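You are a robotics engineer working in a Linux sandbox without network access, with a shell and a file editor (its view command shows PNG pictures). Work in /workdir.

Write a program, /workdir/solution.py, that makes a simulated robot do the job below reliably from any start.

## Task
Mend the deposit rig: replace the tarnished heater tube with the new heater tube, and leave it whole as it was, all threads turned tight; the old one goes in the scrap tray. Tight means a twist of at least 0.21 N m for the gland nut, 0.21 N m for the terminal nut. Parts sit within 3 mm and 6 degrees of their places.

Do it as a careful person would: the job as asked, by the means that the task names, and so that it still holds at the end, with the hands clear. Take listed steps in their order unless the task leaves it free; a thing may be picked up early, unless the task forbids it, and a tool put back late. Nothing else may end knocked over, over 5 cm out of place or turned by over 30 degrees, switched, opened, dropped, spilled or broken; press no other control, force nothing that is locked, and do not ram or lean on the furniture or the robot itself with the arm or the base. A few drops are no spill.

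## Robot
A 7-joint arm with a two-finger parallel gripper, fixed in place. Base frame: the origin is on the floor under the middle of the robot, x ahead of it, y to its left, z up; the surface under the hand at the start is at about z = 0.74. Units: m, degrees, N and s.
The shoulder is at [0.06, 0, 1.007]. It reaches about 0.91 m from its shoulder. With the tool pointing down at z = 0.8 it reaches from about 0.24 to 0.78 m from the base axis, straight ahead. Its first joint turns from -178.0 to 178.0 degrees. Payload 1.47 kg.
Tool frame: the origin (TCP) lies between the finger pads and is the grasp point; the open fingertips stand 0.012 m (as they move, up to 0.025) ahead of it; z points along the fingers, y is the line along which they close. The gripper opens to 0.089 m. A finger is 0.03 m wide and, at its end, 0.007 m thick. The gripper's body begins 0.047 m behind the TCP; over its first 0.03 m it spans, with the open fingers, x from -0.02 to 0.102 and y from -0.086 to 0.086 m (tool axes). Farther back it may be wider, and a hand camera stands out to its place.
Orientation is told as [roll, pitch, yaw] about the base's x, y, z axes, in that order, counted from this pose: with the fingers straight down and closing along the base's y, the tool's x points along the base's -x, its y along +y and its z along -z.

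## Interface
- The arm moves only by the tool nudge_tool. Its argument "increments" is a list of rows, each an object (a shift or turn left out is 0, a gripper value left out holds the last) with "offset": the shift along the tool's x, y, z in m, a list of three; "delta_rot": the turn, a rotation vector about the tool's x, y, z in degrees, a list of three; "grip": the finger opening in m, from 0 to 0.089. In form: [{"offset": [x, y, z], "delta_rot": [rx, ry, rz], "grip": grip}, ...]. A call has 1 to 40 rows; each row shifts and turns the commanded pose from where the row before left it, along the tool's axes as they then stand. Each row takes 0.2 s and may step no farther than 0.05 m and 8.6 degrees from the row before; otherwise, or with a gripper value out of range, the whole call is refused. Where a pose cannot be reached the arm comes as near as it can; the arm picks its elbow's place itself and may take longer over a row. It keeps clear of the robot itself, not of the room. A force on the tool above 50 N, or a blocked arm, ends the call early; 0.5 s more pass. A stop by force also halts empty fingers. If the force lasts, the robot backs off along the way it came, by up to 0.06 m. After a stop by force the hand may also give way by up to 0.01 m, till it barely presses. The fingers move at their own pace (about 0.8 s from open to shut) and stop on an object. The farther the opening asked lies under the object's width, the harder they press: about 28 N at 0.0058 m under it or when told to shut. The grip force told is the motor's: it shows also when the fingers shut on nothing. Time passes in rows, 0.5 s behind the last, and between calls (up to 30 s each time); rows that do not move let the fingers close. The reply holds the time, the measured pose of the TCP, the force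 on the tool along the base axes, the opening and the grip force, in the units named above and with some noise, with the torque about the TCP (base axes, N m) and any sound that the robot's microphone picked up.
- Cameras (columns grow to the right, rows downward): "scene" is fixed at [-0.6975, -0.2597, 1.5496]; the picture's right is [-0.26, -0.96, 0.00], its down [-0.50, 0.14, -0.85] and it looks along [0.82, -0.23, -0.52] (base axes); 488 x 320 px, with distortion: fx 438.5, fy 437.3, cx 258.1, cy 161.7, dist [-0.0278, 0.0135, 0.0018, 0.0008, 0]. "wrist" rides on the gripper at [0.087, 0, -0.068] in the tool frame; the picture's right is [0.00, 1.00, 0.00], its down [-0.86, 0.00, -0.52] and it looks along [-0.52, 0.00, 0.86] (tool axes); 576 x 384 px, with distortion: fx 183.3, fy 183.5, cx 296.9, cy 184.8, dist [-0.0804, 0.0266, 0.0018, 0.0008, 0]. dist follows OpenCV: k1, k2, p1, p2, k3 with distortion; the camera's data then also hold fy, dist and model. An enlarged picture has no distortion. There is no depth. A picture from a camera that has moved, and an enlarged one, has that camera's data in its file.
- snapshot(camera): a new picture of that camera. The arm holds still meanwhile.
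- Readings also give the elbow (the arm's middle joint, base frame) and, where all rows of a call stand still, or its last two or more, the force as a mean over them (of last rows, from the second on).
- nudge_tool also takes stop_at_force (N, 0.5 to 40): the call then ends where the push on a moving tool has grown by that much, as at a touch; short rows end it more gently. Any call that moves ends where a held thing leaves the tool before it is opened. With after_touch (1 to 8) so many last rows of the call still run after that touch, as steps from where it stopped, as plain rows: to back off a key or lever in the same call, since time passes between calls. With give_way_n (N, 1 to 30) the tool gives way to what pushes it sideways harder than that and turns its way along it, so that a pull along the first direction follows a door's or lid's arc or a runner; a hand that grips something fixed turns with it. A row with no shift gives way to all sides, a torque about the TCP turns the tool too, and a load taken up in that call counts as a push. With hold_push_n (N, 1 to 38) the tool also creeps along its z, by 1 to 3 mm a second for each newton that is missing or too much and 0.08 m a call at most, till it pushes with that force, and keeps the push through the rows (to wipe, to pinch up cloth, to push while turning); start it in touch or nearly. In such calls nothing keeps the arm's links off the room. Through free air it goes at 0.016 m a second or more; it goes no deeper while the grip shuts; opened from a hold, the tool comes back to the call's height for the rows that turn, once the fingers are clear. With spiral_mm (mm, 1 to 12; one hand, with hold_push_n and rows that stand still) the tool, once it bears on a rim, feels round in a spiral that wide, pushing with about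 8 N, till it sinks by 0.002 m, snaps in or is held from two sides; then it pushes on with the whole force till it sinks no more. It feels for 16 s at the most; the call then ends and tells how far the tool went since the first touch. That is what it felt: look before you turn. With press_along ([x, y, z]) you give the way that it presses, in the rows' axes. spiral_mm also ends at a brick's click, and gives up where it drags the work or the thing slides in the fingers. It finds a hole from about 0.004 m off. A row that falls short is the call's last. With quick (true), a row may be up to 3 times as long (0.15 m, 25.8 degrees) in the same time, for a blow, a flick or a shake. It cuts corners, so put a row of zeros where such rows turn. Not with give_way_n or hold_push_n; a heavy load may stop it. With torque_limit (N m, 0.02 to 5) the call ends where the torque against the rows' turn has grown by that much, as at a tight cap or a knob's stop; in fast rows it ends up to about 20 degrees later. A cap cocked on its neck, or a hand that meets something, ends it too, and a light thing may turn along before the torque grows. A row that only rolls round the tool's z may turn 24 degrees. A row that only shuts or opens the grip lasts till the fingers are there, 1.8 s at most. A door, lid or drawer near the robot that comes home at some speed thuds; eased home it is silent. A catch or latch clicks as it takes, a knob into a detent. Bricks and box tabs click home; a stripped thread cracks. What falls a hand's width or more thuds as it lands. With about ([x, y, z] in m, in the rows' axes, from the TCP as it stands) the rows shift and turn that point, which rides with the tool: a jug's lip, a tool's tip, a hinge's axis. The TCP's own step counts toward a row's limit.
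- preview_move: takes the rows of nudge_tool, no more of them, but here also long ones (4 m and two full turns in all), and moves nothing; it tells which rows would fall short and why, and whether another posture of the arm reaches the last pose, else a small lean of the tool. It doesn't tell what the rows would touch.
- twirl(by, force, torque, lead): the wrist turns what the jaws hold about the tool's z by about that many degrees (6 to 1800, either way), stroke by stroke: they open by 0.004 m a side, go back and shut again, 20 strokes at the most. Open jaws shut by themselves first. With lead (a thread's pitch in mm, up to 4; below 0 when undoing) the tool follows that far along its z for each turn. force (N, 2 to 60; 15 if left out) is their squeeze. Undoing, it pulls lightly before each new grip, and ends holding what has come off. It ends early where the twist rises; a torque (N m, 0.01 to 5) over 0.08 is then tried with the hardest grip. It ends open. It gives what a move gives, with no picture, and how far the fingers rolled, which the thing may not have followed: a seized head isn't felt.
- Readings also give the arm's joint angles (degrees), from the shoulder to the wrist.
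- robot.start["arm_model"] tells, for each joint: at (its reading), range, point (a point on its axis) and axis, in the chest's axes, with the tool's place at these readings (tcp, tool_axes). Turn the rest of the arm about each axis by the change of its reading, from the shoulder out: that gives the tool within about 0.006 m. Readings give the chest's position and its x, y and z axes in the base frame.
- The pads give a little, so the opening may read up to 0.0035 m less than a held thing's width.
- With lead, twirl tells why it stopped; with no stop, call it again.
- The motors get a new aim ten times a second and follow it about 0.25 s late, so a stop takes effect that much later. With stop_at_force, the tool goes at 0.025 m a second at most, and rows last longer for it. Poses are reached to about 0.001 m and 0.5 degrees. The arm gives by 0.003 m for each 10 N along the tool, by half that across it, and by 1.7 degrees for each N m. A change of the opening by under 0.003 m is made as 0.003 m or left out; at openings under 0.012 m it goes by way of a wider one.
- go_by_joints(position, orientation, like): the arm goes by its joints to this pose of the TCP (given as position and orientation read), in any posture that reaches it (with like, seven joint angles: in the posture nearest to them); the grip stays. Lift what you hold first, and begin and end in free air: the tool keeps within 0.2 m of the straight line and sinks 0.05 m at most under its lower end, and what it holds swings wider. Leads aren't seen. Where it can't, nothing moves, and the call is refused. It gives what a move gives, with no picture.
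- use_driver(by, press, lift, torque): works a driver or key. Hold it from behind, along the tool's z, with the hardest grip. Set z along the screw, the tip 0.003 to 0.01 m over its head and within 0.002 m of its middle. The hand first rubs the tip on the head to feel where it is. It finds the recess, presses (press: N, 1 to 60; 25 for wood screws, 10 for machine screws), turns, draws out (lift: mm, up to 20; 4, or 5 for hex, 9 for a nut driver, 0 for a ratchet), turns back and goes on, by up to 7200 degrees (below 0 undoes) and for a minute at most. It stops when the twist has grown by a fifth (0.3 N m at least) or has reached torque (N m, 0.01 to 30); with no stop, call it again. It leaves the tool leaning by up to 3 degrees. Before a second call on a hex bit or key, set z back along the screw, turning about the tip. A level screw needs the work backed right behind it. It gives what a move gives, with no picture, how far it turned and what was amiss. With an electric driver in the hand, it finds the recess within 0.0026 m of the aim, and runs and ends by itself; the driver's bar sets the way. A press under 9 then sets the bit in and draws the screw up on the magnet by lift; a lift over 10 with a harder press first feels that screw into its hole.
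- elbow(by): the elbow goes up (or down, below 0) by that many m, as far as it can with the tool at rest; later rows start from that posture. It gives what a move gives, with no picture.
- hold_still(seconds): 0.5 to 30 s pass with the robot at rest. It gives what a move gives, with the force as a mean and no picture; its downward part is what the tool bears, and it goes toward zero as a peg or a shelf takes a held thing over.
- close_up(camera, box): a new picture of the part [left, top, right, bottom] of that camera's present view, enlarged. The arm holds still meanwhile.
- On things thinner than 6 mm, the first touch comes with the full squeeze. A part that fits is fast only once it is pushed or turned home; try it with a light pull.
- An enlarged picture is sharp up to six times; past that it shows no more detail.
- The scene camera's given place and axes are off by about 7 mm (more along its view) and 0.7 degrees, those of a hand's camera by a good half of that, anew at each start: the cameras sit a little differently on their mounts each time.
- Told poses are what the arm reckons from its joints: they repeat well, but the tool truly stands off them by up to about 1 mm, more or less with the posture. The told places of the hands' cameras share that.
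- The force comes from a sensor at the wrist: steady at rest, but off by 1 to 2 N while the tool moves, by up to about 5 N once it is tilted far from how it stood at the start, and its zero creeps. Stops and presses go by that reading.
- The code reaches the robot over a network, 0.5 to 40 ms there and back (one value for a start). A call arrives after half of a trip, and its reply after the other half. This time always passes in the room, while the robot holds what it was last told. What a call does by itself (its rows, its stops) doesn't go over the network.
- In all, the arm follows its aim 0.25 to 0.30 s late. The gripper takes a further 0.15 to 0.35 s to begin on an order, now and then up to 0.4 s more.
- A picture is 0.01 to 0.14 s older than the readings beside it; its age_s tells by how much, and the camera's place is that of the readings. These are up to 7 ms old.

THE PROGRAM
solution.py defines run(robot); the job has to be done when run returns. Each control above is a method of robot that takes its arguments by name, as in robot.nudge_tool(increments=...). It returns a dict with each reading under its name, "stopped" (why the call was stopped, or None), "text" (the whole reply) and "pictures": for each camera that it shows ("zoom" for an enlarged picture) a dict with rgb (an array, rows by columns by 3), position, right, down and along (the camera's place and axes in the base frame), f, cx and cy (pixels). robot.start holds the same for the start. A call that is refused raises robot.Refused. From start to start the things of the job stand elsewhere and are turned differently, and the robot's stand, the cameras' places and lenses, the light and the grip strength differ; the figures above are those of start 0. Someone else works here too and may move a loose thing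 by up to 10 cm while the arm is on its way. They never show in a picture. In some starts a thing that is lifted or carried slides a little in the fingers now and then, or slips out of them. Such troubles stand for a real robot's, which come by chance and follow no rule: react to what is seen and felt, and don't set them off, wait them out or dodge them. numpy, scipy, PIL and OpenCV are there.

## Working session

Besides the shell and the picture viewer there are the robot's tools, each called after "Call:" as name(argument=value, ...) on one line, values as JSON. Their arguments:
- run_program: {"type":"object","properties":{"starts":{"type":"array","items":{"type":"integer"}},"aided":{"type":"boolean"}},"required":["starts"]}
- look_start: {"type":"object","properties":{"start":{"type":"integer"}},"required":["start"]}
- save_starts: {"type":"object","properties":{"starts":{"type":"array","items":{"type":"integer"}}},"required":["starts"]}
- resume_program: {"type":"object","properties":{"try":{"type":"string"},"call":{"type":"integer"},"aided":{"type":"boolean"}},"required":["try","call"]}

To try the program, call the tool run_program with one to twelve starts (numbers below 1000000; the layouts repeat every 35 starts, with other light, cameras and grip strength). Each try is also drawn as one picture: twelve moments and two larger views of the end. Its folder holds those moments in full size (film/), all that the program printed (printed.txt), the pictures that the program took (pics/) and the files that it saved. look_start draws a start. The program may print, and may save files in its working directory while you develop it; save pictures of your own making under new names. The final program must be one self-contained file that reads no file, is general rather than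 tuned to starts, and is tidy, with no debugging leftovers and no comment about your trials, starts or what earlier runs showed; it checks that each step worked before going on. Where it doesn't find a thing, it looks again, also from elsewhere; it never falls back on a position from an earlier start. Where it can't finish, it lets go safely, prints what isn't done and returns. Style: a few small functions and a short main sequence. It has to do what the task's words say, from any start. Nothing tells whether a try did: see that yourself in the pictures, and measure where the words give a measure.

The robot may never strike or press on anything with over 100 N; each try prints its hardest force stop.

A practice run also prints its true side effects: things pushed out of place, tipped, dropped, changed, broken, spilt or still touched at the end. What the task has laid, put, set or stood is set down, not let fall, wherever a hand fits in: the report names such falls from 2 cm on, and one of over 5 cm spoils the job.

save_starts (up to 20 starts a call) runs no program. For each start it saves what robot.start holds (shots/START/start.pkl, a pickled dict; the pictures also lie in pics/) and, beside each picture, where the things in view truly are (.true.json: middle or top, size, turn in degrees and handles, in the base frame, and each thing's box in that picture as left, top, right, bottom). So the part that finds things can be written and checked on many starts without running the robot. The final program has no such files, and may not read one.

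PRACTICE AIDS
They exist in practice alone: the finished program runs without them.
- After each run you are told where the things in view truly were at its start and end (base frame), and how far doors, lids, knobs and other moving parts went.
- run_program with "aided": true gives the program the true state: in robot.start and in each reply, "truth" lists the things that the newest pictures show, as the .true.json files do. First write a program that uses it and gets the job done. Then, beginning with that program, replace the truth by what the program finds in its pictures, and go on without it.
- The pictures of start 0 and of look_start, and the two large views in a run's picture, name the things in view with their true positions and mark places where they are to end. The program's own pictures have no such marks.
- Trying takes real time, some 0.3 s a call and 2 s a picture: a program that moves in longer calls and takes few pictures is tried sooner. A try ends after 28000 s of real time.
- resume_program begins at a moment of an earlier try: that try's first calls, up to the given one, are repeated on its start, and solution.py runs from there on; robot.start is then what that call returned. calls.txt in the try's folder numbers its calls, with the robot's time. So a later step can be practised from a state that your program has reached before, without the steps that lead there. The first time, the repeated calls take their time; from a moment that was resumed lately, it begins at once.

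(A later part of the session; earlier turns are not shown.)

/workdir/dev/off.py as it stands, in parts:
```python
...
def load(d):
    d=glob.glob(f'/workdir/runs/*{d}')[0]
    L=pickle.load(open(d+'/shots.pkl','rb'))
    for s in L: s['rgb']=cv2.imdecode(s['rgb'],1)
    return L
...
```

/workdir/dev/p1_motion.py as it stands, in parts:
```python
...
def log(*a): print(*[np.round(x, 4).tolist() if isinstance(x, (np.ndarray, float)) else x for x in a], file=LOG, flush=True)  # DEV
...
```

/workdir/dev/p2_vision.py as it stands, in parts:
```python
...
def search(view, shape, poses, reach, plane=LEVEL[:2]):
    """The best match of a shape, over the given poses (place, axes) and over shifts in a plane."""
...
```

```bash
cd /workdir; for s in 13 16; do echo "#### $s"; awk '/===== 6/,/===== 7/' runs/028_start$s/log.txt | cut -c1-230 | grep -v 'sight' | head -90; done
```

```text
#### 13
===== 6 fit the new tube call 172 t 899.6
   .  t 900.6 [0.5578, 0.3746, 1.0393] [0.1, -0.2, 135.0] F [-0.1, 0.0, -0.3] T [0.01, -0.01, 0.01] w 0.0179 0.1 q7 88.2  
   .  t 903.5 [0.3612, 0.5798, 1.0399] [0.0, -0.1, -135.3] F [-0.3, 0.0, -0.1] T [0.0, -0.06, 0.01] w 0.0179 0.1 q7 26.2  
   .  t 904.3 [0.3606, 0.58, 1.0402] [-0.1, -0.1, -135.4] F [-0.4, 0.2, -0.1] T [-0.04, -0.08, 0.01] w 0.0179 0.0 q7 26.3  
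   .  t 905.3 [0.3607, 0.5799, 1.0401] [-0.1, -0.1, -135.4] F [-0.5, 0.2, -0.1] T [-0.03, -0.08, 0.01] w 0.0179 0.1 q7 26.3  
   .  t 906.6 [0.293, 0.5408, 0.9848] [-0.2, 0.0, -113.2] F [-0.5, 0.1, -0.1] T [-0.01, -0.08, 0.0] w 0.0179 0.0 q7 13.4  
   .  t 907.6 [0.2931, 0.5411, 0.9849] [-0.2, 0.0, -113.3] F [-0.7, 0.0, -0.1] T [-0.01, -0.11, 0.01] w 0.0179 0.1 q7 13.4  
holder [0.2928, 0.5401, 0.77] [[0.294, 0.539, 0.762], [0.74, 0.784], -32.0, 0]
   .  t 911.3 [0.2931, 0.541, 0.9849] [-0.2, 0.0, -113.3] F [-0.5, 0.0, -0.2] T [0.0, -0.08, 0.0] w 0.0179 0.1 q7 13.4  
   seen new tube [0.3148, 0.5263, 0.744] [[0.315, 0.526, 0.824], [0.744, 0.905], -32.0, 0]
   .  t 912.6 [0.2932, 0.541, 0.9849] [-0.2, 0.0, -113.3] F [-0.5, 0.2, -0.1] T [-0.03, -0.07, 0.01] w 0.0221 0.0 q7 13.4  
   .  t 913.5 [0.3154, 0.5272, 0.9857] [0.0, 0.0, -116.0] F [-0.3, 0.1, -0.3] T [-0.01, -0.07, 0.01] w 0.0221 0.1 q7 13.2  
   .  t 914.5 [0.3152, 0.5271, 0.9307] [0.0, 0.0, -116.0] F [-0.2, 0.3, 0.2] T [-0.04, -0.05, 0.01] w 0.0221 0.0 q7 14.5  
   .  t 916.6 [0.3151, 0.527, 0.8906] [0.0, 0.0, -115.9] F [-0.7, 0.2, -0.1] T [-0.03, -0.11, 0.02] w 0.0221 0.0 q7 15.8  
   .  t 918.0 [0.3151, 0.527, 0.8906] [0.0, 0.0, -115.9] F [-0.5, 0.1, -0.2] T [-0.01, -0.07, 0.02] w 0.0059 26.8 q7 15.8  
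   .  t 920.6 [0.3148, 0.527, 0.9253] [0.0, 0.0, -115.9] F [-0.5, 0.1, -0.1] T [-0.02, -0.09, 0.01] w 0.0056 26.7 q7 14.5  
DROP new tube at uv [-0.0646, 0.1297] z 0.9253
TROUBLE forced drop
   .  t 921.7 [0.3148, 0.527, 0.9253] [0.0, 0.0, -115.9] F [-0.5, 0.1, -0.1] T [-0.02, -0.08, 0.01] w 0.0056 27.0 q7 14.5  
   .  t 922.7 [0.3149, 0.527, 0.9253] [0.0, 0.0, -115.9] F [-0.6, 0.0, -0.2] T [0.0, -0.1, 0.01] w 0.0056 26.6 q7 14.5  
   .  t 923.5 [0.3148, 0.5272, 0.9302] [-0.1, 0.0, -115.9] F [-0.5, 0.2, 0.0] T [-0.02, -0.08, 0.01] w 0.0056 26.8 q7 14.3  
   .  t 925.0 [0.3154, 0.5265, 1.0793] [-0.1, -0.1, -115.9] F [-0.5, 0.3, -0.6] T [-0.04, -0.09, 0.01] w 0.0056 26.5 q7 11.6  
   .  t 926.3 [0.3134, 0.5279, 1.0793] [-0.1, -0.1, -135.3] F [-0.8, 0.2, -0.6] T [-0.03, -0.13, 0.02] w 0.0056 27.6 q7 30.1  
   .  t 927.6 [0.3158, 0.5279, 0.9497] [-0.1, 0.1, -135.3] F [-0.6, 0.5, 0.1] T [-0.06, -0.11, 0.02] w 0.0056 27.1 q7 32.4  
   .  t 928.4 [0.3154, 0.527, 0.9354] [-0.2, 0.1, -134.9] F [-0.6, 0.1, -0.1] T [-0.01, -0.1, 0.02] w 0.0056 27.3 q7 32.3  
   .  t 929.9 [0.315, 0.5274, 0.925] [-0.1, 0.1, -134.9] F [-0.4, 0.3, 0.4] T [0.0, -0.08, 0.01] w 0.0056 26.8 q7 32.6 STOP stopped in row 5: the force on the tool changed by as much as was asked 
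      lowered new tube [0.3144, 0.5272, 0.7784]
   .  t 947.1 [0.3142, 0.5301, 0.9239] [0.2, 0.3, -135.7] F [-0.7, -0.1, 8.3] T [-0.08, -0.02, 0.0] w 0.0056 26.5 q7 33.6  the tool went since the first touch: [-0.001, 0.0014, -0.0013]
   .  t 948.1 [0.314, 0.5297, 0.9238] [0.3, 0.3, -135.1] F [-0.6, 0.1, 0.0] T [-0.01, -0.1, 0.01] w 0.0056 26.9 q7 33.0 STOP stopped in row 3: the force on the tool changed by as much as was asked 
      lowered new tube [0.3145, 0.5291, 0.7772]
   .  t 965.3 [0.3149, 0.53, 0.9228] [-0.3, 0.6, -135.5] F [-0.6, 0.2, 7.7] T [-0.05, -0.07, 0.01] w 0.0056 26.9 q7 32.7  the tool went since the first touch: [0.0011, 0.0, -0.0012]
   .  t 966.3 [0.3148, 0.5308, 0.9226] [-0.1, 0.1, -135.1] F [-0.5, 0.4, 0.2] T [-0.03, -0.11, 0.01] w 0.0056 27.0 q7 32.3 STOP stopped in row 3: the force on the tool changed by as much as was asked 
      lowered new tube [0.3142, 0.5306, 0.776]
   .  t 983.4 [0.3148, 0.5305, 0.9214] [0.1, 0.4, -135.5] F [-0.2, 0.6, 8.0] T [0.0, -0.07, -0.02] w 0.0056 26.8 q7 32.6  the tool went since the first touch: [0.0003, -0.0002, -0.0013]
   .  t 984.4 [0.315, 0.5302, 0.9214] [0.1, 0.4, -135.2] F [-0.8, 0.1, 0.6] T [-0.07, -0.11, 0.02] w 0.0056 27.0 q7 32.2 STOP stopped in row 2: the force on the tool changed by as much as was asked 
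      lowered new tube [0.3153, 0.5302, 0.7748]
   .  t 985.6 [0.3143, 0.5303, 0.9215] [0.3, 0.2, -134.7] F [-0.6, 0.1, 0.0] T [-0.01, -0.09, 0.0] w 0.0179 0.1 q7 31.8  
   .  t 986.7 [0.314, 0.5304, 0.9608] [0.2, 0.2, -134.7] F [-0.3, 0.3, 0.0] T [-0.04, -0.07, 0.01] w 0.0179 0.1 q7 30.7  
   .  t 988.1 [0.314, 0.5304, 0.9608] [0.2, 0.2, -134.7] F [-0.6, 0.2, 0.1] T [-0.04, -0.1, 0.01] w 0.0339 0.0 q7 30.7  
   .  t 988.8 [0.3151, 0.5299, 0.9856] [0.2, 0.2, -134.7] F [-0.2, 0.2, 0.1] T [-0.03, -0.06, 0.0] w 0.0339 0.0 q7 30.0  
   .  t 989.7 [0.3144, 0.53, 1.0397] [0.2, 0.2, -134.6] F [-0.4, 0.2, -0.3] T [-0.02, -0.07, 0.01] w 0.0339 0.1 q7 29.1  
   .  t 990.9 [0.3603, 0.5793, 1.0392] [-0.1, -0.4, -135.1] F [-0.4, 0.0, -0.1] T [0.0, -0.08, 0.01] w 0.0339 0.2 q7 25.8  
   .  t 991.6 [0.3604, 0.5793, 1.0397] [-0.1, -0.2, -135.1] F [-0.4, 0.0, -0.1] T [-0.02, -0.07, 0.0] w 0.0339 0.0 q7 25.9  
   .  t 992.6 [0.3603, 0.5793, 1.0397] [-0.1, -0.2, -135.1] F [-0.5, -0.1, 0.0] T [0.0, -0.09, 0.0] w 0.0339 0.0 q7 25.9  
   .  t 993.8 [0.2922, 0.5401, 0.9857] [-0.1, 0.2, -113.2] F [0.0, 0.0, 0.2] T [-0.01, -0.03, 0.02] w 0.0339 0.0 q7 12.0  
   .  t 994.9 [0.2912, 0.5405, 0.9847] [-0.3, 0.0, -113.3] F [-0.5, 0.0, 0.1] T [0.0, -0.09, 0.01] w 0.0339 0.1 q7 12.0  
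holder [0.2909, 0.5405, 0.77] [[0.292, 0.54, 0.762], [0.74, 0.784], -32.0, 0]
   .  t 998.6 [0.2912, 0.5405, 0.9848] [-0.3, 0.0, -113.3] F [-0.6, -0.1, 0.1] T [0.02, -0.1, 0.01] w 0.0339 0.0 q7 12.0  
   seen new tube [0.312, 0.5274, 0.744] [[0.312, 0.527, 0.825], [0.744, 0.905], -60.0, 0]
   .  t 999.8 [0.2912, 0.5405, 0.9848] [-0.3, 0.0, -113.3] F [-0.7, 0.0, 0.2] T [-0.01, -0.12, 0.02] w 0.0221 0.0 q7 12.0  
   .  t 1000.5 [0.311, 0.5275, 0.9846] [-0.3, 0.0, -115.8] F [-0.9, 0.0, 0.1] T [0.0, -0.14, 0.01] w 0.0221 0.1 q7 11.8  
   .  t 1001.5 [0.3121, 0.5272, 0.9304] [-0.1, 0.1, -115.8] F [-0.7, 0.2, 0.4] T [-0.03, -0.13, 0.01] w 0.0221 0.1 q7 13.7  
   .  t 1003.6 [0.3117, 0.527, 0.8897] [-0.2, 0.0, -115.8] F [-0.7, 0.0, -0.1] T [0.01, -0.12, 0.02] w 0.0221 0.0 q7 15.0  
   .  t 1004.8 [0.3117, 0.527, 0.8897] [-0.2, 0.0, -115.8] F [-0.5, 0.0, 0.0] T [-0.01, -0.1, 0.02] w 0.0059 27.3 q7 15.0  
   .  t 1007.4 [0.312, 0.5276, 0.9425] [-0.2, 0.0, -115.8] F [-0.6, 0.0, -0.1] T [0.0, -0.11, 0.01] w 0.0059 27.2 q7 13.2  
   .  t 1008.9 [0.3119, 0.5276, 1.0792] [-0.2, 0.0, -115.8] F [-0.7, 0.0, 0.1] T [0.01, -0.11, 0.01] w 0.0059 26.8 q7 10.7  
   .  t 1010.5 [0.4517, 0.4802, 1.079] [0.1, 0.0, -135.3] F [-1.1, -0.3, -0.1] T [0.03, -0.18, 0.0] w 0.0059 27.0 q7 14.8  
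   .  t 1011.5 [0.4521, 0.4803, 1.0289] [0.1, 0.1, -135.4] F [-0.7, 0.3, 0.2] T [-0.05, -0.12, 0.01] w 0.0059 26.8 q7 16.7  
   .  t 1012.4 [0.4516, 0.48, 1.015] [0.1, 0.1, -135.3] F [-0.7, 0.2, 0.0] T [-0.03, -0.11, 0.01] w 0.0059 27.1 q7 17.0  
   .  t 1021.5 [0.4517, 0.4803, 0.8994] [0.1, 0.0, -135.3] F [-0.7, 0.2, 0.7] T [-0.04, -0.09, 0.02] w 0.0059 27.2 q7 19.2 STOP stopped in row 40: the force on the tool changed by as much as was asked 
      lowered new tube [0.4522, 0.4805, 0.7537]
   .  t 1022.6 [0.4517, 0.4803, 0.8994] [0.1, 0.0, -135.3] F [-0.5, 0.0, 0.2] T [0.0, -0.09, 0.02] w 0.0179 0.0 q7 19.2  
   .  t 1024.0 [0.4518, 0.4803, 0.9397] [0.1, 0.0, -135.3] F [-0.7, 0.2, 0.2] T [-0.04, -0.12, 0.01] w 0.0179 0.0 q7 18.1  
   .  t 1024.7 [0.4523, 0.4804, 0.9674] [0.1, 0.0, -135.3] F [-0.4, 0.2, -0.1] T [-0.03, -0.08, 0.01] w 0.0179 0.0 q7 17.4  
   .  t 1025.7 [0.4521, 0.4807, 0.9679] [0.1, 0.0, -135.3] F [-0.6, 0.2, 0.1] T [-0.02, -0.11, 0.01] w 0.0179 0.0 q7 17.4  
   seen new tube [0.4527, 0.4807, 0.7544] [[0.453, 0.481, 0.835], [0.754, 0.915], -80.0, 0]
   .  t 1026.9 [0.4521, 0.4807, 0.9679] [0.1, 0.0, -135.3] F [-0.7, 0.3, 0.2] T [-0.04, -0.11, 0.01] w 0.0179 0.1 q7 17.4  
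===== 7 put back the insulator bush call 235 t 1026.9
#### 16
===== 6 fit the new tube call 178 t 699.3
   .  t 700.3 [0.5096, -0.3803, 1.0393] [0.1, 0.0, 89.9] F [-0.2, -0.3, -0.7] T [0.06, 0.0, 0.0] w 0.0179 0.0 q7 47.4  
   .  t 703.2 [0.5294, -0.0891, 1.039] [0.3, -0.1, -179.7] F [-0.2, -0.1, -0.1] T [0.03, -0.03, 0.01] w 0.0179 0.1 q7 -10.8  
   .  t 704.0 [0.5295, -0.0894, 1.0391] [0.2, -0.1, -179.8] F [-0.2, -0.3, -0.3] T [0.05, -0.02, 0.01] w 0.0179 0.0 q7 -10.8  
   .  t 705.0 [0.5295, -0.0894, 1.0391] [0.2, -0.1, -179.9] F [-0.3, -0.4, -0.3] T [0.06, -0.03, 0.01] w 0.0179 0.0 q7 -10.8  
   .  t 706.2 [0.5654, -0.0793, 0.9839] [0.2, -0.3, 171.1] F [-0.1, -0.3, -0.2] T [0.05, 0.01, 0.0] w 0.0179 0.1 q7 0.7  
   .  t 707.2 [0.5652, -0.0795, 0.9844] [0.2, -0.2, 171.2] F [0.0, -0.4, -0.3] T [0.07, 0.01, 0.0] w 0.0179 0.1 q7 0.7  
holder [0.5655, -0.0789, 0.77] [[0.565, -0.08, 0.762], [0.74, 0.784], -73.0, 0]
   .  t 710.9 [0.5653, -0.0795, 0.9844] [0.2, -0.2, 171.2] F [0.0, -0.2, -0.1] T [0.03, 0.01, 0.0] w 0.0179 0.1 q7 0.7  
   seen new tube [0.5724, -0.1027, 0.744] [[0.572, -0.103, 0.824], [0.744, 0.905], -73.0, 0]
   .  t 712.3 [0.5656, -0.0788, 0.9844] [0.1, -0.2, 171.2] F [-0.2, -0.2, 0.0] T [0.03, -0.01, 0.0] w 0.0218 0.1 q7 0.8  
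   .  t 713.2 [0.5721, -0.1033, 0.9848] [0.1, -0.2, 168.6] F [-0.2, -0.4, 0.0] T [0.07, 0.0, 0.01] w 0.0218 0.1 q7 0.8  
   .  t 714.2 [0.5725, -0.1023, 0.9302] [0.1, -0.1, 168.5] F [-0.5, -0.3, 0.1] T [0.05, -0.06, 0.0] w 0.0218 0.1 q7 1.2  
   .  t 716.4 [0.5727, -0.1033, 0.8896] [0.1, -0.1, 168.5] F [-0.2, -0.2, 0.0] T [0.04, -0.01, 0.01] w 0.0218 0.0 q7 1.3  
   .  t 717.9 [0.5727, -0.1033, 0.8896] [0.1, -0.1, 168.5] F [-0.2, -0.2, -0.1] T [0.03, -0.01, 0.01] w 0.0059 26.7 q7 1.3  
   .  t 720.6 [0.572, -0.103, 0.9424] [0.1, -0.1, 168.5] F [-0.3, -0.3, -0.4] T [0.06, -0.02, 0.01] w 0.0059 26.5 q7 1.0  
   .  t 722.7 [0.5717, -0.1028, 1.0104] [0.1, -0.1, 168.5] F [-0.3, -0.1, 0.0] T [0.03, -0.01, 0.01] w 0.0 22.5 q7 0.7  
DROP new tube at uv [0.0618, 0.127] z 1.0104
TROUBLE forced drop
   .  t 723.8 [0.5717, -0.1028, 1.0103] [0.1, -0.1, 168.5] F [-0.3, -0.2, -0.2] T [0.04, -0.01, 0.01] w 0.0 22.7 q7 0.7  
   .  t 724.8 [0.5717, -0.1028, 1.0104] [0.1, -0.1, 168.5] F [-0.1, -0.2, -0.3] T [0.03, 0.0, 0.01] w 0.0 22.6 q7 0.7  
   .  t 726.0 [0.5717, -0.1028, 1.0104] [0.1, -0.1, 168.5] F [-0.3, 0.0, -0.2] T [0.01, -0.02, 0.01] w 0.016 0.0 q7 0.7  
   .  t 726.8 [0.5717, -0.1028, 1.0104] [0.1, -0.1, 168.5] F [0.0, -0.3, -0.2] T [0.06, 0.02, 0.01] w 0.016 0.2 q7 0.7  
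   .  t 727.6 [0.5724, -0.1032, 1.0395] [0.1, -0.1, 168.5] F [0.0, -0.1, -0.3] T [0.02, 0.04, 0.01] w 0.016 0.1 q7 0.7  
   .  t 728.8 [0.5302, -0.0894, 1.0395] [0.0, 0.2, -179.8] F [-0.1, -0.1, -0.6] T [0.03, 0.01, 0.01] w 0.016 0.1 q7 -11.0  
   .  t 729.6 [0.5301, -0.0895, 1.0398] [0.0, 0.2, -179.8] F [-0.4, -0.2, -0.3] T [0.04, -0.02, 0.01] w 0.016 0.0 q7 -11.0  
   .  t 730.6 [0.5301, -0.0895, 1.0398] [0.0, 0.2, -179.8] F [-0.1, -0.2, -0.4] T [0.04, 0.01, 0.01] w 0.016 0.1 q7 -11.0  
   .  t 731.7 [0.5657, -0.0784, 0.9852] [0.0, 0.0, 171.2] F [-0.3, 0.0, -0.5] T [0.0, -0.02, 0.0] w 0.016 0.1 q7 0.5  
   .  t 732.7 [0.5657, -0.0784, 0.9852] [0.0, 0.0, 171.2] F [-0.3, 0.1, -0.3] T [0.0, -0.01, 0.0] w 0.016 0.1 q7 0.5  
holder [0.5656, -0.0786, 0.77] [[0.565, -0.08, 0.762], [0.74, 0.784], -73.0, 0]
   .  t 736.4 [0.5657, -0.0784, 0.9852] [0.0, 0.0, 171.2] F [-0.2, -0.1, -0.4] T [0.02, -0.01, 0.0] w 0.016 0.1 q7 0.5  
   seen new tube [0.5763, -0.1057, 0.744] [[0.574, -0.104, 0.825], [0.744, 0.905], -66.0, 2]
   .  t 737.4 [0.5657, -0.0784, 0.9852] [0.0, 0.0, 171.2] F [0.0, -0.1, -0.2] T [0.02, 0.03, 0.0] w 0.0218 0.0 q7 0.5  
   .  t 738.2 [0.5763, -0.1053, 0.985] [-0.1, -0.1, 168.7] F [-0.7, -0.1, -0.2] T [0.04, -0.06, 0.01] w 0.0218 0.1 q7 0.3  
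   .  t 739.2 [0.5762, -0.1056, 0.93] [0.0, -0.1, 168.6] F [-0.3, -0.1, 0.0] T [0.01, -0.02, 0.01] w 0.0218 0.1 q7 1.4  
   .  t 741.3 [0.5761, -0.1062, 0.8898] [0.0, -0.1, 168.5] F [-0.1, -0.2, -0.1] T [0.05, 0.01, 0.01] w 0.0218 0.0 q7 1.7  
   .  t 742.7 [0.5763, -0.1058, 0.8908] [-0.2, -0.1, 168.5] F [-0.3, 0.6, 0.0] T [0.17, -0.03, 0.0] w 0.0059 26.7 q7 1.5  
   .  t 745.4 [0.5763, -0.1057, 0.9424] [0.0, -0.1, 168.5] F [-0.3, -0.1, -0.6] T [0.02, -0.01, 0.01] w 0.0059 26.9 q7 1.3  
   .  t 746.7 [0.5756, -0.1056, 1.0799] [0.0, -0.2, 168.5] F [0.1, -0.3, -0.9] T [0.06, 0.03, 0.01] w 0.0059 26.9 q7 0.8  
   .  t 748.4 [0.5093, -0.2302, 1.0807] [0.0, -0.1, 179.8] F [-0.2, -0.8, -0.3] T [0.1, 0.0, 0.01] w 0.0059 26.7 q7 -26.9  
   .  t 749.4 [0.51, -0.2301, 1.03] [0.2, -0.1, -179.9] F [-0.4, -0.1, 0.1] T [0.02, -0.04, 0.01] w 0.0059 26.9 q7 -27.0  
   .  t 750.1 [0.51, -0.2302, 1.0161] [0.1, -0.2, -179.9] F [-0.1, -0.3, -0.2] T [0.05, 0.02, 0.0] w 0.0059 26.8 q7 -27.0  
   .  t 751.5 [0.5104, -0.2303, 1.0116] [0.1, -0.1, -179.9] F [-0.2, -0.5, 0.1] T [0.11, -0.02, 0.0] w 0.0059 27.1 q7 -27.1 STOP stopped in row 4: the force on the tool changed by as much as was asked 
      lowered new tube [0.5104, -0.2306, 0.8648]
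   .  t 768.6 [0.5106, -0.2304, 1.0108] [0.1, 0.2, 179.3] F [-0.3, -1.0, 8.3] T [-0.09, 0.15, 0.0] w 0.0055 26.5 q7 -26.4  the tool went since the first touch: [0.0004, -0.0001, -0.0008]
   .  t 769.8 [0.5115, -0.2298, 1.0107] [0.2, -0.1, -179.9] F [0.2, -0.3, 0.1] T [0.06, 0.03, 0.0] w 0.0055 27.3 q7 -26.8 STOP stopped in row 3: the force on the tool changed by as much as was asked 
      lowered new tube [0.5115, -0.2303, 0.8639]
   .  t 786.9 [0.512, -0.23, 1.01] [0.1, 0.1, 179.2] F [-0.2, -0.4, 8.1] T [0.02, 0.17, 0.0] w 0.0055 27.4 q7 -26.1  the tool went since the first touch: [0.0012, -0.0004, -0.0008]
   .  t 788.0 [0.5118, -0.2295, 1.0095] [0.3, 0.3, 179.7] F [0.0, 0.0, -0.1] T [0.01, 0.03, 0.0] w 0.0055 26.6 q7 -26.6 STOP stopped in row 3: the force on the tool changed by as much as was asked 
      lowered new tube [0.5128, -0.2303, 0.8627]
   .  t 807.1 [0.5098, -0.234, 0.9297] [0.0, -1.0, -179.4] F [-0.4, -0.1, -0.1] T [0.02, -0.03, 0.0] w 0.0055 26.5 q7 -27.9  the tool went since the first touch: [-0.0018, -0.0049, -0.064]
   .  t 808.4 [0.5101, -0.2337, 0.9247] [0.0, -1.2, -179.3] F [-0.7, -0.1, -0.3] T [-0.02, 0.08, 0.0] w 0.0055 27.0 q7 -27.8 STOP stopped in row 4: the force on the tool changed by as much as was asked 
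      lowered new tube [0.5073, -0.2337, 0.7779]
   .  t 814.2 [0.5067, -0.238, 0.8906] [0.1, -1.2, -179.2] F [-0.8, -0.8, 0.9] T [0.03, 0.01, -0.01] w 0.0055 27.1 q7 -28.5 STOP stopped in row 3: it sank and bears again, or is held from two sides the tool went since the first to
TROUBLE the new tube does not go on
   .  t 815.3 [0.5067, -0.2381, 0.8906] [0.1, -1.2, -179.2] F [-0.3, -0.3, 0.0] T [0.05, 0.04, -0.01] w 0.0055 26.8 q7 -28.5  
   .  t 816.3 [0.5068, -0.2382, 0.8906] [0.1, -1.2, -179.2] F [-0.1, -0.2, 0.1] T [0.04, 0.03, -0.01] w 0.0055 27.2 q7 -28.5  
   .  t 824.3 [0.5068, -0.2381, 1.0771] [0.1, -1.2, -179.2] F [-0.2, -0.1, -0.3] T [0.03, 0.0, -0.01] w 0.0055 27.1 q7 -28.6  
   .  t 826.1 [0.5595, -0.0559, 1.0796] [0.1, -0.1, -179.6] F [-0.2, -0.2, -0.1] T [0.05, 0.0, 0.0] w 0.0055 26.7 q7 -6.2  
   .  t 827.4 [0.5596, -0.0567, 0.9487] [0.1, 0.0, 179.9] F [-0.2, -0.3, 0.0] T [0.08, 0.0, 0.0] w 0.0055 26.9 q7 -5.5  
   .  t 828.2 [0.5593, -0.0562, 0.9347] [0.1, 0.0, 179.9] F [0.0, -0.5, 0.0] T [0.09, 0.01, 0.0] w 0.0055 26.9 q7 -5.5  
   .  t 829.9 [0.559, -0.0561, 0.9249] [0.1, -0.1, 179.9] F [0.0, -0.1, -0.1] T [0.04, 0.02, 0.0] w 0.0055 26.6 q7 -5.4 STOP stopped in row 6: the force on the tool changed by as much as was asked 
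      lowered new tube [0.559, -0.0564, 0.7781]
   .  t 842.5 [0.5577, -0.0592, 0.8717] [1.1, -3.3, 179.6] F [-0.3, -0.1, 0.5] T [0.04, 0.02, -0.01] w 0.0055 27.1 q7 -3.6 STOP stopped in row 3: it sank and bears again, or is held from two sides the tool went since the first tou
   .  t 843.7 [0.5593, -0.0562, 0.8794] [0.0, -0.1, -179.8] F [-0.5, 0.0, -0.2] T [0.02, 0.03, 0.0] w 0.0055 27.7 q7 -5.5  
      lowered new tube [0.5593, -0.0562, 0.7326]
   .  t 844.9 [0.5593, -0.0563, 0.8793] [0.0, -0.1, -179.8] F [-0.4, -0.1, -0.3] T [0.03, -0.04, 0.0] w 0.0179 0.1 q7 -5.5  
   .  t 846.0 [0.5593, -0.0565, 0.9189] [0.0, -0.1, -179.8] F [-0.1, -0.5, -0.4] T [0.08, 0.02, -0.02] w 0.0179 0.0 q7 -5.8  
   .  t 847.4 [0.5593, -0.0565, 0.9189] [0.0, -0.1, -179.8] F [-0.1, -0.4, -0.2] T [0.07, 0.02, -0.02] w 0.0339 0.0 q7 -5.8  
   .  t 848.4 [0.559, -0.0567, 0.9846] [0.0, -0.1, -179.8] F [-0.3, 0.0, -0.4] T [0.02, -0.01, -0.01] w 0.0339 0.1 q7 -6.2  
   .  t 849.3 [0.5597, -0.0571, 1.0396] [0.0, -0.1, -179.8] F [-0.4, -0.1, -0.4] T [0.05, -0.02, 0.0] w 0.0339 0.0 q7 -6.4  
   .  t 850.3 [0.5298, -0.0895, 1.04] [0.0, 0.1, -179.9] F [-0.3, -0.3, 0.0] T [0.05, -0.01, 0.0] w 0.0339 0.0 q7 -10.9  
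   .  t 851.1 [0.5301, -0.0894, 1.0402] [0.0, 0.0, -179.9] F [0.0, -0.2, -0.2] T [0.05, 0.04, 0.0] w 0.0339 0.1 q7 -10.8  
   .  t 852.1 [0.5301, -0.0894, 1.0402] [0.0, 0.0, -179.9] F [-0.1, -0.4, -0.2] T [0.07, 0.03, 0.0] w 0.0339 0.1 q7 -10.8  
   .  t 853.1 [0.565, -0.0806, 0.9851] [0.1, 0.2, 170.9] F [0.1, 0.2, -0.1] T [-0.02, 0.03, 0.0] w 0.0339 0.0 q7 0.6  
   .  t 854.1 [0.5651, -0.0806, 0.9853] [0.1, 0.3, 170.9] F [0.0, -0.3, 0.0] T [0.06, 0.04, 0.0] w 0.0339 0.1 q7 0.5  
holder [0.5647, -0.0806, 0.77] [[0.564, -0.08, 0.762], [0.74, 0.784], -79.0, 0]
   .  t 857.7 [0.5651, -0.0806, 0.9853] [0.1, 0.3, 170.9] F [-0.2, -0.4, -0.2] T [0.07, 0.02, 0.0] w 0.0339 0.2 q7 0.5  
   seen new tube None [[0.483, -0.077, 0.77], [0.738, 0.801], -69.0, 70]
   .  t 859.3 [0.5101, -0.2296, 0.9848] [-0.1, 0.0, -179.8] F [-0.2, 0.1, 0.0] T [0.0, 0.02, -0.01] w 0.0339 0.1 q7 -27.6  
   .  t 860.1 [0.5098, -0.2302, 0.9684] [0.0, -0.1, -179.9] F [0.2, -0.3, -0.2] T [0.05, 0.07, -0.01] w 0.0339 0.1 q7 -27.5  
   .  t 861.1 [0.5096, -0.23, 0.9685] [0.0, -0.1, -179.9] F [0.2, -0.2, -0.1] T [0.03, 0.06, -0.01] w 0.0339 0.1 q7 -27.5  
   seen new tube None [[0.483, -0.077, 0.77], [0.738, 0.801], -69.0, 70]
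   .  t 862.0 [0.51, -0.23, 0.9905] [0.1, -0.1, -179.9] F [-0.1, -0.4, -0.2] T [0.07, 0.03, 0.0] w 0.0339 0.1 q7 -27.5  
   .  t 863.0 [0.5098, -0.23, 0.9913] [0.0, -0.1, -179.9] F [-0.1, -0.2, -0.1] T [0.03, 0.03, 0.01] w 0.0339 0.1 q7 -27.5  
   seen new tube None [[0.483, -0.077, 0.77], [0.738, 0.801], -69.0, 70]
   .  t 866.1 [0.5592, -0.0565, 1.0007] [0.1, 0.1, 89.9] F [-0.1, -0.2, -0.2] T [0.04, 0.02, 0.0] w 0.0339 0.1 q7 83.9  
   .  t 866.8 [0.5592, -0.0565, 1.0006] [0.1, 0.1, 90.1] F [-0.2, -0.1, -0.3] T [0.02, 0.01, 0.0] w 0.0339 0.1 q7 83.7  
   .  t 867.9 [0.5592, -0.0565, 1.0006] [0.1, 0.1, 90.1] F [0.0, -0.1, -0.5] T [0.03, 0.04, 0.0] w 0.0339 0.1 q7 83.7  
      streaks [(0.84, [0.483, -0.071]), (0.55, [1.009, -0.149]), (0.52, [0.701, -0.153]), (0.52, [0.631, 0.187]), (0.5, [0.981, -0.149]), (0.5, [0.945, -0.031])]
```

```bash
cd /workdir; grep -v '^   \.' runs/028_start12/log.txt | cut -c1-220 | awk '/===== 7/,0' | head -60; ls runs/028_start12; cat dev/pick.py
```

```text
===== 7 put back the insulator bush call 261 t 783.0
      sight 50 0.5214 0.7967 [0.3297, 0.166, 0.7574] z [-0.0089, 0.0368, -0.9993] yaw -179.8803
   seen insulator bush [0.3297, 0.166, 0.7574] None
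      sight 51 0.4248 0.0 [0.5117, 0.3699, 0.8537] z [0.0, 0.0, 1.0] yaw -0.1516
   seen insulator bush None None
      sight 52 0.3636 0.0 [0.5113, 0.3699, 0.8604] z [0.0, 0.0, 1.0] yaw -0.1516
   seen insulator bush None None
   hints 53 [[0.3272, 0.1634, 0.75]] None
      sight 54 0.6224 0.7921 [0.3165, 0.1644, 0.7473] z [0.9901, 0.0795, 0.1155] yaw -1.8721
   seen insulator bush [0.3165, 0.1644, 0.7473] None
      plan 1 1 uv [-0.177, -0.205] side 5 lean 8 top 0 ready
DROP insulator bush at uv [-0.1033, -0.1285] z 0.9575
TROUBLE forced drop
      sight 56 0.2122 0.0 [0.385, 0.2632, 0.74] z [0.0008, -0.0031, 1.0] yaw 0.0004
   seen insulator bush None None
      sight 57 0.4545 0.0 [0.5116, 0.3698, 0.8536] z [0.0, 0.0, 1.0] yaw -0.1516
   seen insulator bush None None
      sight 58 0.3623 0.0 [0.511, 0.3698, 0.8599] z [0.0, 0.0, 1.0] yaw -0.1516
   seen insulator bush None None
   hints 59 [[0.4815, 0.4012, 0.75]] None
      sight 60 0.6373 0.5895 [0.4726, 0.3876, 0.7565] z [0.6539, 0.7564, -0.0122] yaw -130.8269
   seen insulator bush [0.4726, 0.3876, 0.7565] None
      plan 268 224 uv [-0.056, 0.028] side -11 lean -45 top 0 
TROUBLE the insulator bush is not in the fingers
      sight 62 0.6408 0.0 [0.4745, 0.4253, 0.7678] z [0.0009, -1.0, 0.0013] yaw -89.9866
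   seen insulator bush None None
      sight 63 0.5505 0.0 [0.5129, 0.3702, 0.8535] z [0.0, 0.0, 1.0] yaw -0.1516
   seen insulator bush None None
      sight 64 0.3693 0.0 [0.5114, 0.3701, 0.8607] z [0.0, 0.0, 1.0] yaw -0.1516
   seen insulator bush None None
   hints 65 [[0.4801, 0.3974, 0.75]] None
      sight 66 0.6285 0.6233 [0.4729, 0.3879, 0.7563] z [0.6538, 0.7566, -0.0097] yaw -129.9698
   seen insulator bush [0.4729, 0.3879, 0.7563] None
      plan 274 209 uv [-0.05, 0.028] side 169 lean 30 top 0 
TROUBLE the insulator bush is not in the fingers
      sight 68 0.5958 0.0316 [0.4672, 0.3906, 0.7478] z [0.1966, 0.9805, 0.0065] yaw 80.112
   seen insulator bush None None
      sight 69 0.4837 0.0 [0.5113, 0.3698, 0.8527] z [0.0, 0.0, 1.0] yaw -0.1516
   seen insulator bush None None
      sight 70 0.4038 0.0 [0.5089, 0.3703, 0.8549] z [0.0, 0.0, 1.0] yaw -0.1516
   seen insulator bush None None
   hints 71 [] None
   hints 72 [[0.486, 0.401, 0.75]] None
      sight 73 0.6162 0.6324 [0.4788, 0.3959, 0.7557] z [0.7361, 0.6768, -0.0113] yaw -139.1768
   seen insulator bush [0.4788, 0.3959, 0.7557] None
      plan 351 209 uv [-0.043, 0.037] side 163 lean 30 top 0 
TROUBLE the insulator bush is not in the fingers
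      sight 75 0.5826 0.0674 [0.4811, 0.4017, 0.7471] z [-0.0089, 0.9991, 0.0409] yaw 90.3109
   seen insulator bush None None
      sight 76 0.4149 0.0 [0.513, 0.3699, 0.8565] z [0.0, 0.0, 1.0] yaw -0.1516
   seen insulator bush None None
      sight 77 0.3491 0.0 [0.5112, 0.37, 0.8603] z [0.0, 0.0, 1.0] yaw -0.1516
   seen insulator bush None None
   hints 78 [[0.4888, 0.4049, 0.75]] None
      sight 79 0.6606 0.5932 [0.4778, 0.3984, 0.7555] z [0.9002, 0.435, 0.0193] yaw 15.8385
   seen insulator bush [0.4778, 0.3984, 0.7555] None
      plan 323 209 uv [-0.044, 0.033] side 176 lean 30 top 0 
TROUBLE the insulator bush does not come up
calls.txt
film
film.png
log.txt
pics
printed.txt
shots.pkl
solution.py
state0.pkl
state1.pkl
state2.pkl
state3.pkl
state4.pkl
state5.pkl
state6.pkl
state7.pkl
"""pick.py run:shot ... [cols scale] -> pics/s.png"""
import sys
from off import *
from fits import draw,sheet
items=[a for a in sys.argv[1:] if ':' in a]; rest=[a for a in sys.argv[1:] if ':' not in a]
C={}
ims=[]
for it in items:
    r,n=it.split(':')
    if r not in C: C[r]=load(r)
    s=C[r][int(n.rstrip('r'))]
    if n.endswith('r'): s=dict(s,fits=[])
    ims.append(draw(s,r+' '))
sheet(ims,int(rest[0]) if rest else 3,float(rest[1]) if len(rest)>1 else 1)
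```

```bash
cd /workdir/dev; python pick.py 028_start12:59r 028_start12:60 028_start12:73 028_start12:79 2 1.3; echo ok
```

```text
ok
```

View /workdir/pics/s.png

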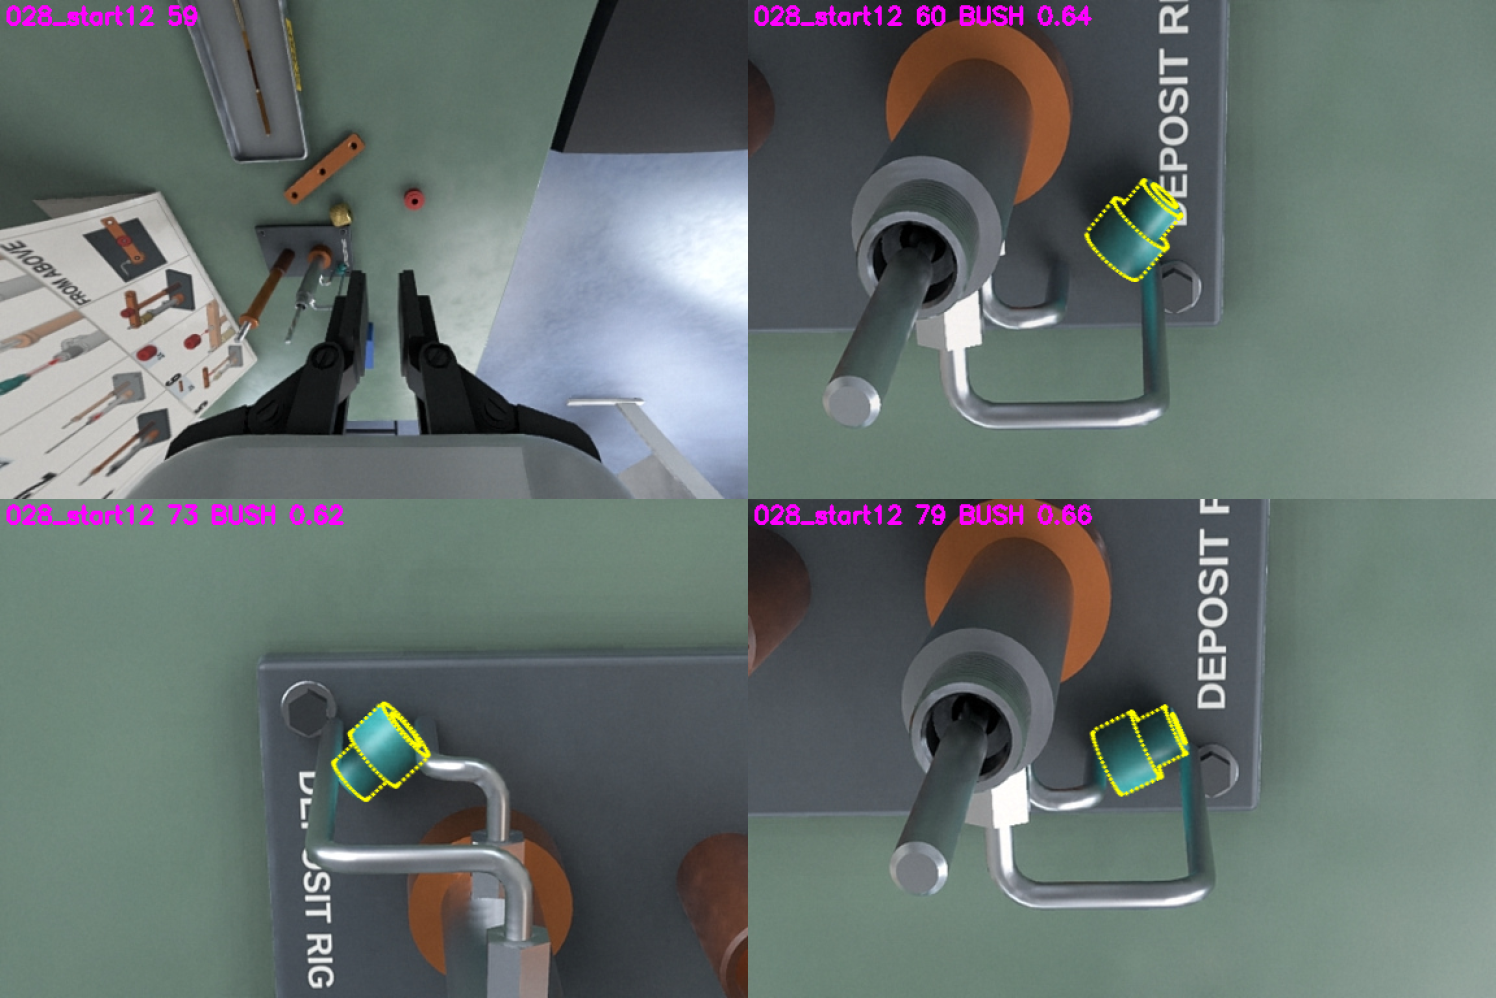

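```bash
cd /workdir/dev; python pick.py 028_start15:74 028_start15:77 028_start15:78 028_start15:82r 2 1.3; cd ..; python - <<'E'
import re,glob,numpy as np,ast
for f in sorted(glob.glob('runs/02[4-8]_*/log.txt')):
    L=[l for l in open(f) if not l.startswith('   .')]
    out=[]
    for i,l in enumerate(L):
        if l.startswith('holder') and i+2<len(L) and 'seen new tube [' in L[i+2]:
            m=re.search(r'(\[[^\]]*\]) z .* yaw (\S+)',L[i-1]); 
            if not m: continue
            p=np.array(ast.literal_eval(m.group(1))); y=np.radians(float(m.group(2)))
            t=np.array(ast.literal_eval(re.search(r'(\[[^\]]*\])',L[i+2]).group(1)))
            d=min(np.hypot(*(p[:2]+k*np.array([np.cos(y),np.sin(y)])-t[:2])) for k in(-.024,.024))
            out.append(round(d*1000,1))
    print(f[5:16],out)
E
```

```text
024_start0/ [np.float64(1.0), np.float64(0.9)]
024_start2/ [np.float64(0.3)]
024_start3/ [np.float64(0.1), np.float64(0.2)]
024_start4/ [np.float64(0.5), np.float64(0.3)]
024_start5/ [np.float64(0.6), np.float64(0.7)]
024_start6/ [np.float64(0.7)]
025_start35 [np.float64(8.9)]
025_start36 [np.float64(0.8)]
025_start37 [np.float64(0.6)]
025_start38 [np.float64(0.5)]
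025_start39 [np.float64(6.9)]
025_start40 [np.float64(0.9)]
025_start41 [np.float64(0.9)]
025_start42 [np.float64(0.3)]
025_start43 [np.float64(0.7)]
025_start44 [np.float64(0.5)]
025_start45 [np.float64(0.7)]
025_start46 [np.float64(0.4)]
026_start0/ [np.float64(0.9), np.float64(0.9)]
026_start2/ [np.float64(0.4), np.float64(0.2)]
026_start5/ [np.float64(0.7), np.float64(0.7)]
026_start6/ [np.float64(0.3), np.float64(0.3)]
027_start1/ [np.float64(0.8), np.float64(0.8), np.float64(3.6)]
027_start10 [np.float64(0.3)]
027_start11 [np.float64(0.1), np.float64(0.1)]
027_start7/ [np.float64(0.8)]
027_start8/ [np.float64(0.9), np.float64(0.9)]
027_start9/ [np.float64(0.4)]
028_start12 [np.float64(0.6), np.float64(0.7)]
028_start13 [np.float64(0.5), np.float64(0.6), np.float64(0.5)]
028_start14 [np.float64(0.3)]
028_start15 [np.float64(0.5), np.float64(0.5)]
028_start16 [np.float64(0.2), np.float64(0.2), np.float64(4.8)]
028_start17 [np.float64(0.5), np.float64(0.6)]
```

View /workdir/pics/s.png

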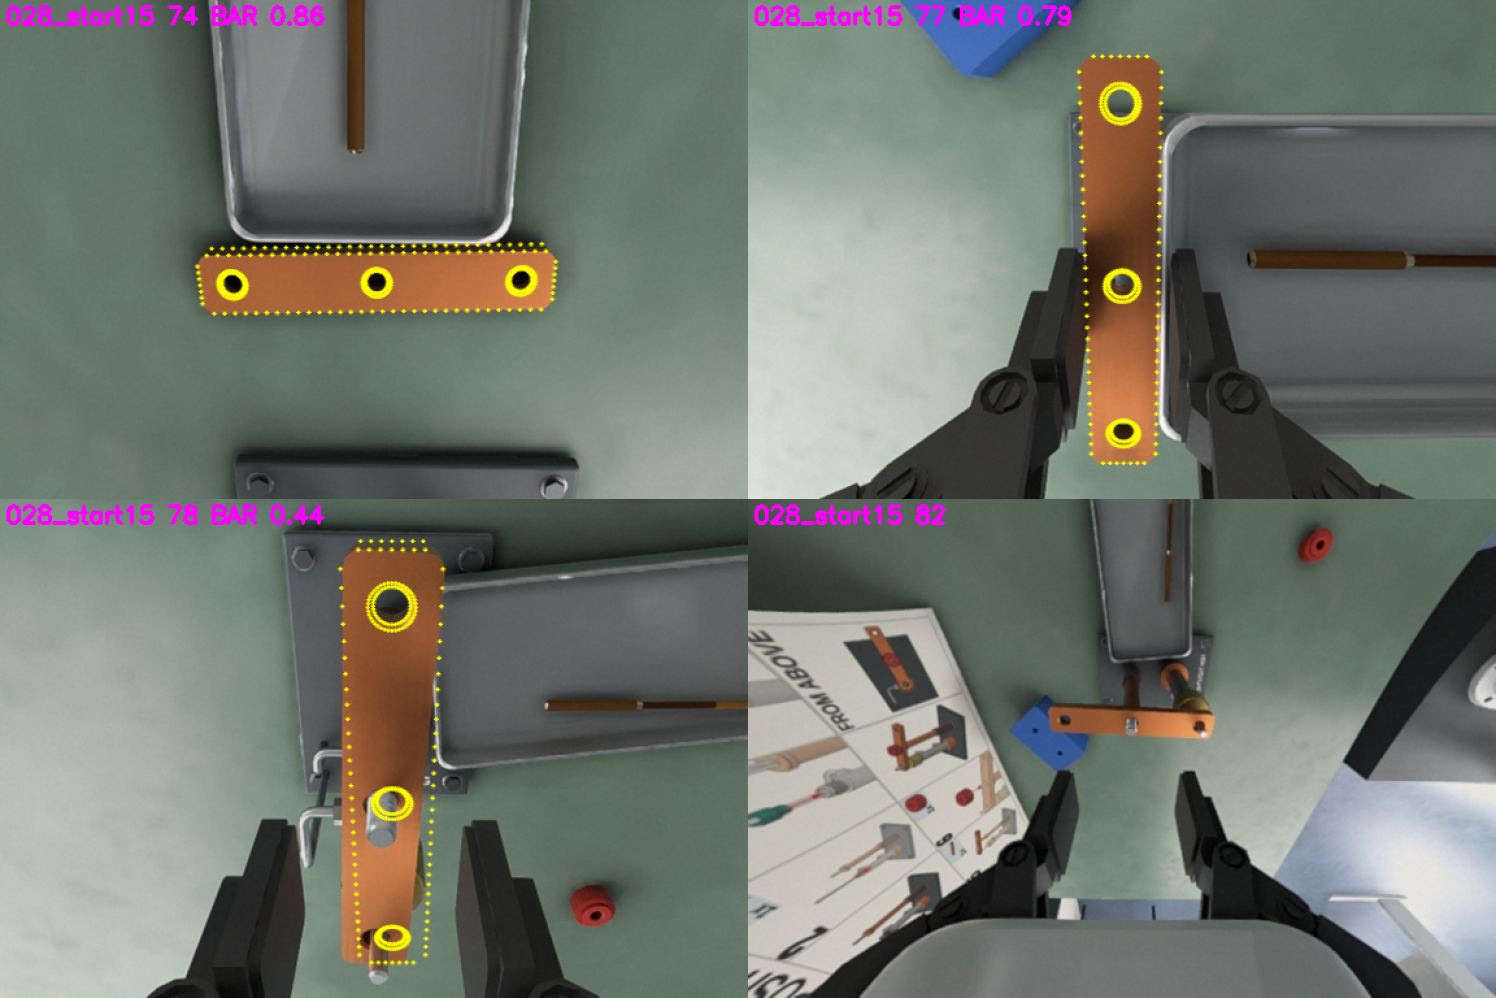

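```bash
cd /workdir/dev; python - <<'E'
import pickle
S=pickle.load(open('../runs/028_start15/shots.pkl','rb'))
for n in (8,74,78,82,98):
    t=S[n]['truth']
    print(n,{k:(v.get('centre'),v.get('yaw')) for k,v in t.items()})
print(S[8]['truth'].keys())
E
cat ../start0/pics/000_scene.true.json 2>/dev/null | head -c 2500; ls ../start0/pics ../shots | head -40; ls ../runs/028_start15/film | head -20
```

```text
8 {'new heater tube': ([0.75, 0.093, 0.824], -51.0), 'bus bar': ([0.615, 0.02, 0.895], 0.0), 'gland nut': ([0.56, 0.02, 0.867], 0.0), 'terminal nut': ([0.615, 0.02, 0.908], 0.0), 'tray': (None, -90.0), 'heater tube holder': ([0.735, 0.112, 0.762], -51.0), 'scrap tray': ([0.6, -0.23, 0.751], -90.0), 'tarnished heater tube': ([0.56, 0.02, 0.834], 0.0), 'leaflet': ([0.943, 0.158, 0.873], -84.0)}
74 {'new heater tube': ([0.75, 0.093, 0.824], -51.0), 'bus bar': ([0.615, 0.02, 0.895], 0.0), 'gland nut': ([0.56, 0.02, 0.867], 0.0), 'terminal nut': ([0.615, 0.02, 0.939], 169.0), 'tray': (None, -90.0), 'heater tube holder': ([0.735, 0.112, 0.762], -51.0), 'scrap tray': ([0.6, -0.23, 0.751], -90.0), 'tarnished heater tube': ([0.56, 0.02, 0.834], 0.0), 'leaflet': ([0.943, 0.158, 0.873], -84.0)}
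78 {'new heater tube': ([0.75, 0.093, 0.824], -51.0), 'bus bar': ([0.615, 0.02, 0.895], 0.0), 'gland nut': ([0.56, 0.02, 0.867], 0.0), 'terminal nut': ([0.615, 0.02, 0.939], 169.0), 'tray': (None, -90.0), 'heater tube holder': ([0.735, 0.112, 0.762], -51.0), 'scrap tray': ([0.6, -0.23, 0.751], -90.0), 'tarnished heater tube': ([0.56, 0.02, 0.834], 0.0), 'leaflet': ([0.943, 0.158, 0.873], -84.0)}
82 {'new heater tube': ([0.75, 0.093, 0.824], -51.0), 'bus bar': ([0.615, 0.02, 0.895], 0.0), 'gland nut': ([0.56, 0.02, 0.867], 0.0), 'terminal nut': ([0.615, 0.02, 0.939], 169.0), 'tray': (None, -90.0), 'heater tube holder': ([0.735, 0.112, 0.762], -51.0), 'scrap tray': ([0.6, -0.23, 0.751], -90.0), 'tarnished heater tube': ([0.56, 0.02, 0.834], 0.0), 'leaflet': ([0.943, 0.158, 0.873], -84.0)}
98 {'new heater tube': ([0.75, 0.093, 0.824], -51.0), 'bus bar': ([0.615, 0.02, 0.895], 0.0), 'gland nut': ([0.56, 0.02, 0.867], 0.0), 'terminal nut': ([0.615, 0.02, 0.939], 169.0), 'tray': (None, -90.0), 'heater tube holder': ([0.735, 0.112, 0.762], -51.0), 'scrap tray': ([0.6, -0.23, 0.751], -90.0), 'tarnished heater tube': ([0.56, 0.02, 0.834], 0.0), 'leaflet': ([0.943, 0.158, 0.873], -84.0)}
dict_keys(['new heater tube', 'bus bar', 'gland nut', 'terminal nut', 'tray', 'heater tube holder', 'scrap tray', 'tarnished heater tube', 'leaflet'])
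../shots:
0
1
10
11
12
13
14
15
16
17
18
19
2
3
4
5
6
7
8
9

../start0/pics:
000_scene.json
000_scene.png
000_wrist.json
000_wrist.png
00_0s.png
01_21s.png
02_58s.png
03_158s.png
04_320s.png
05_443s.png
06_643s.png
07_793s.png
08_974s.png
09_1318s.png
10_1539s.png
11_1881s.png
```

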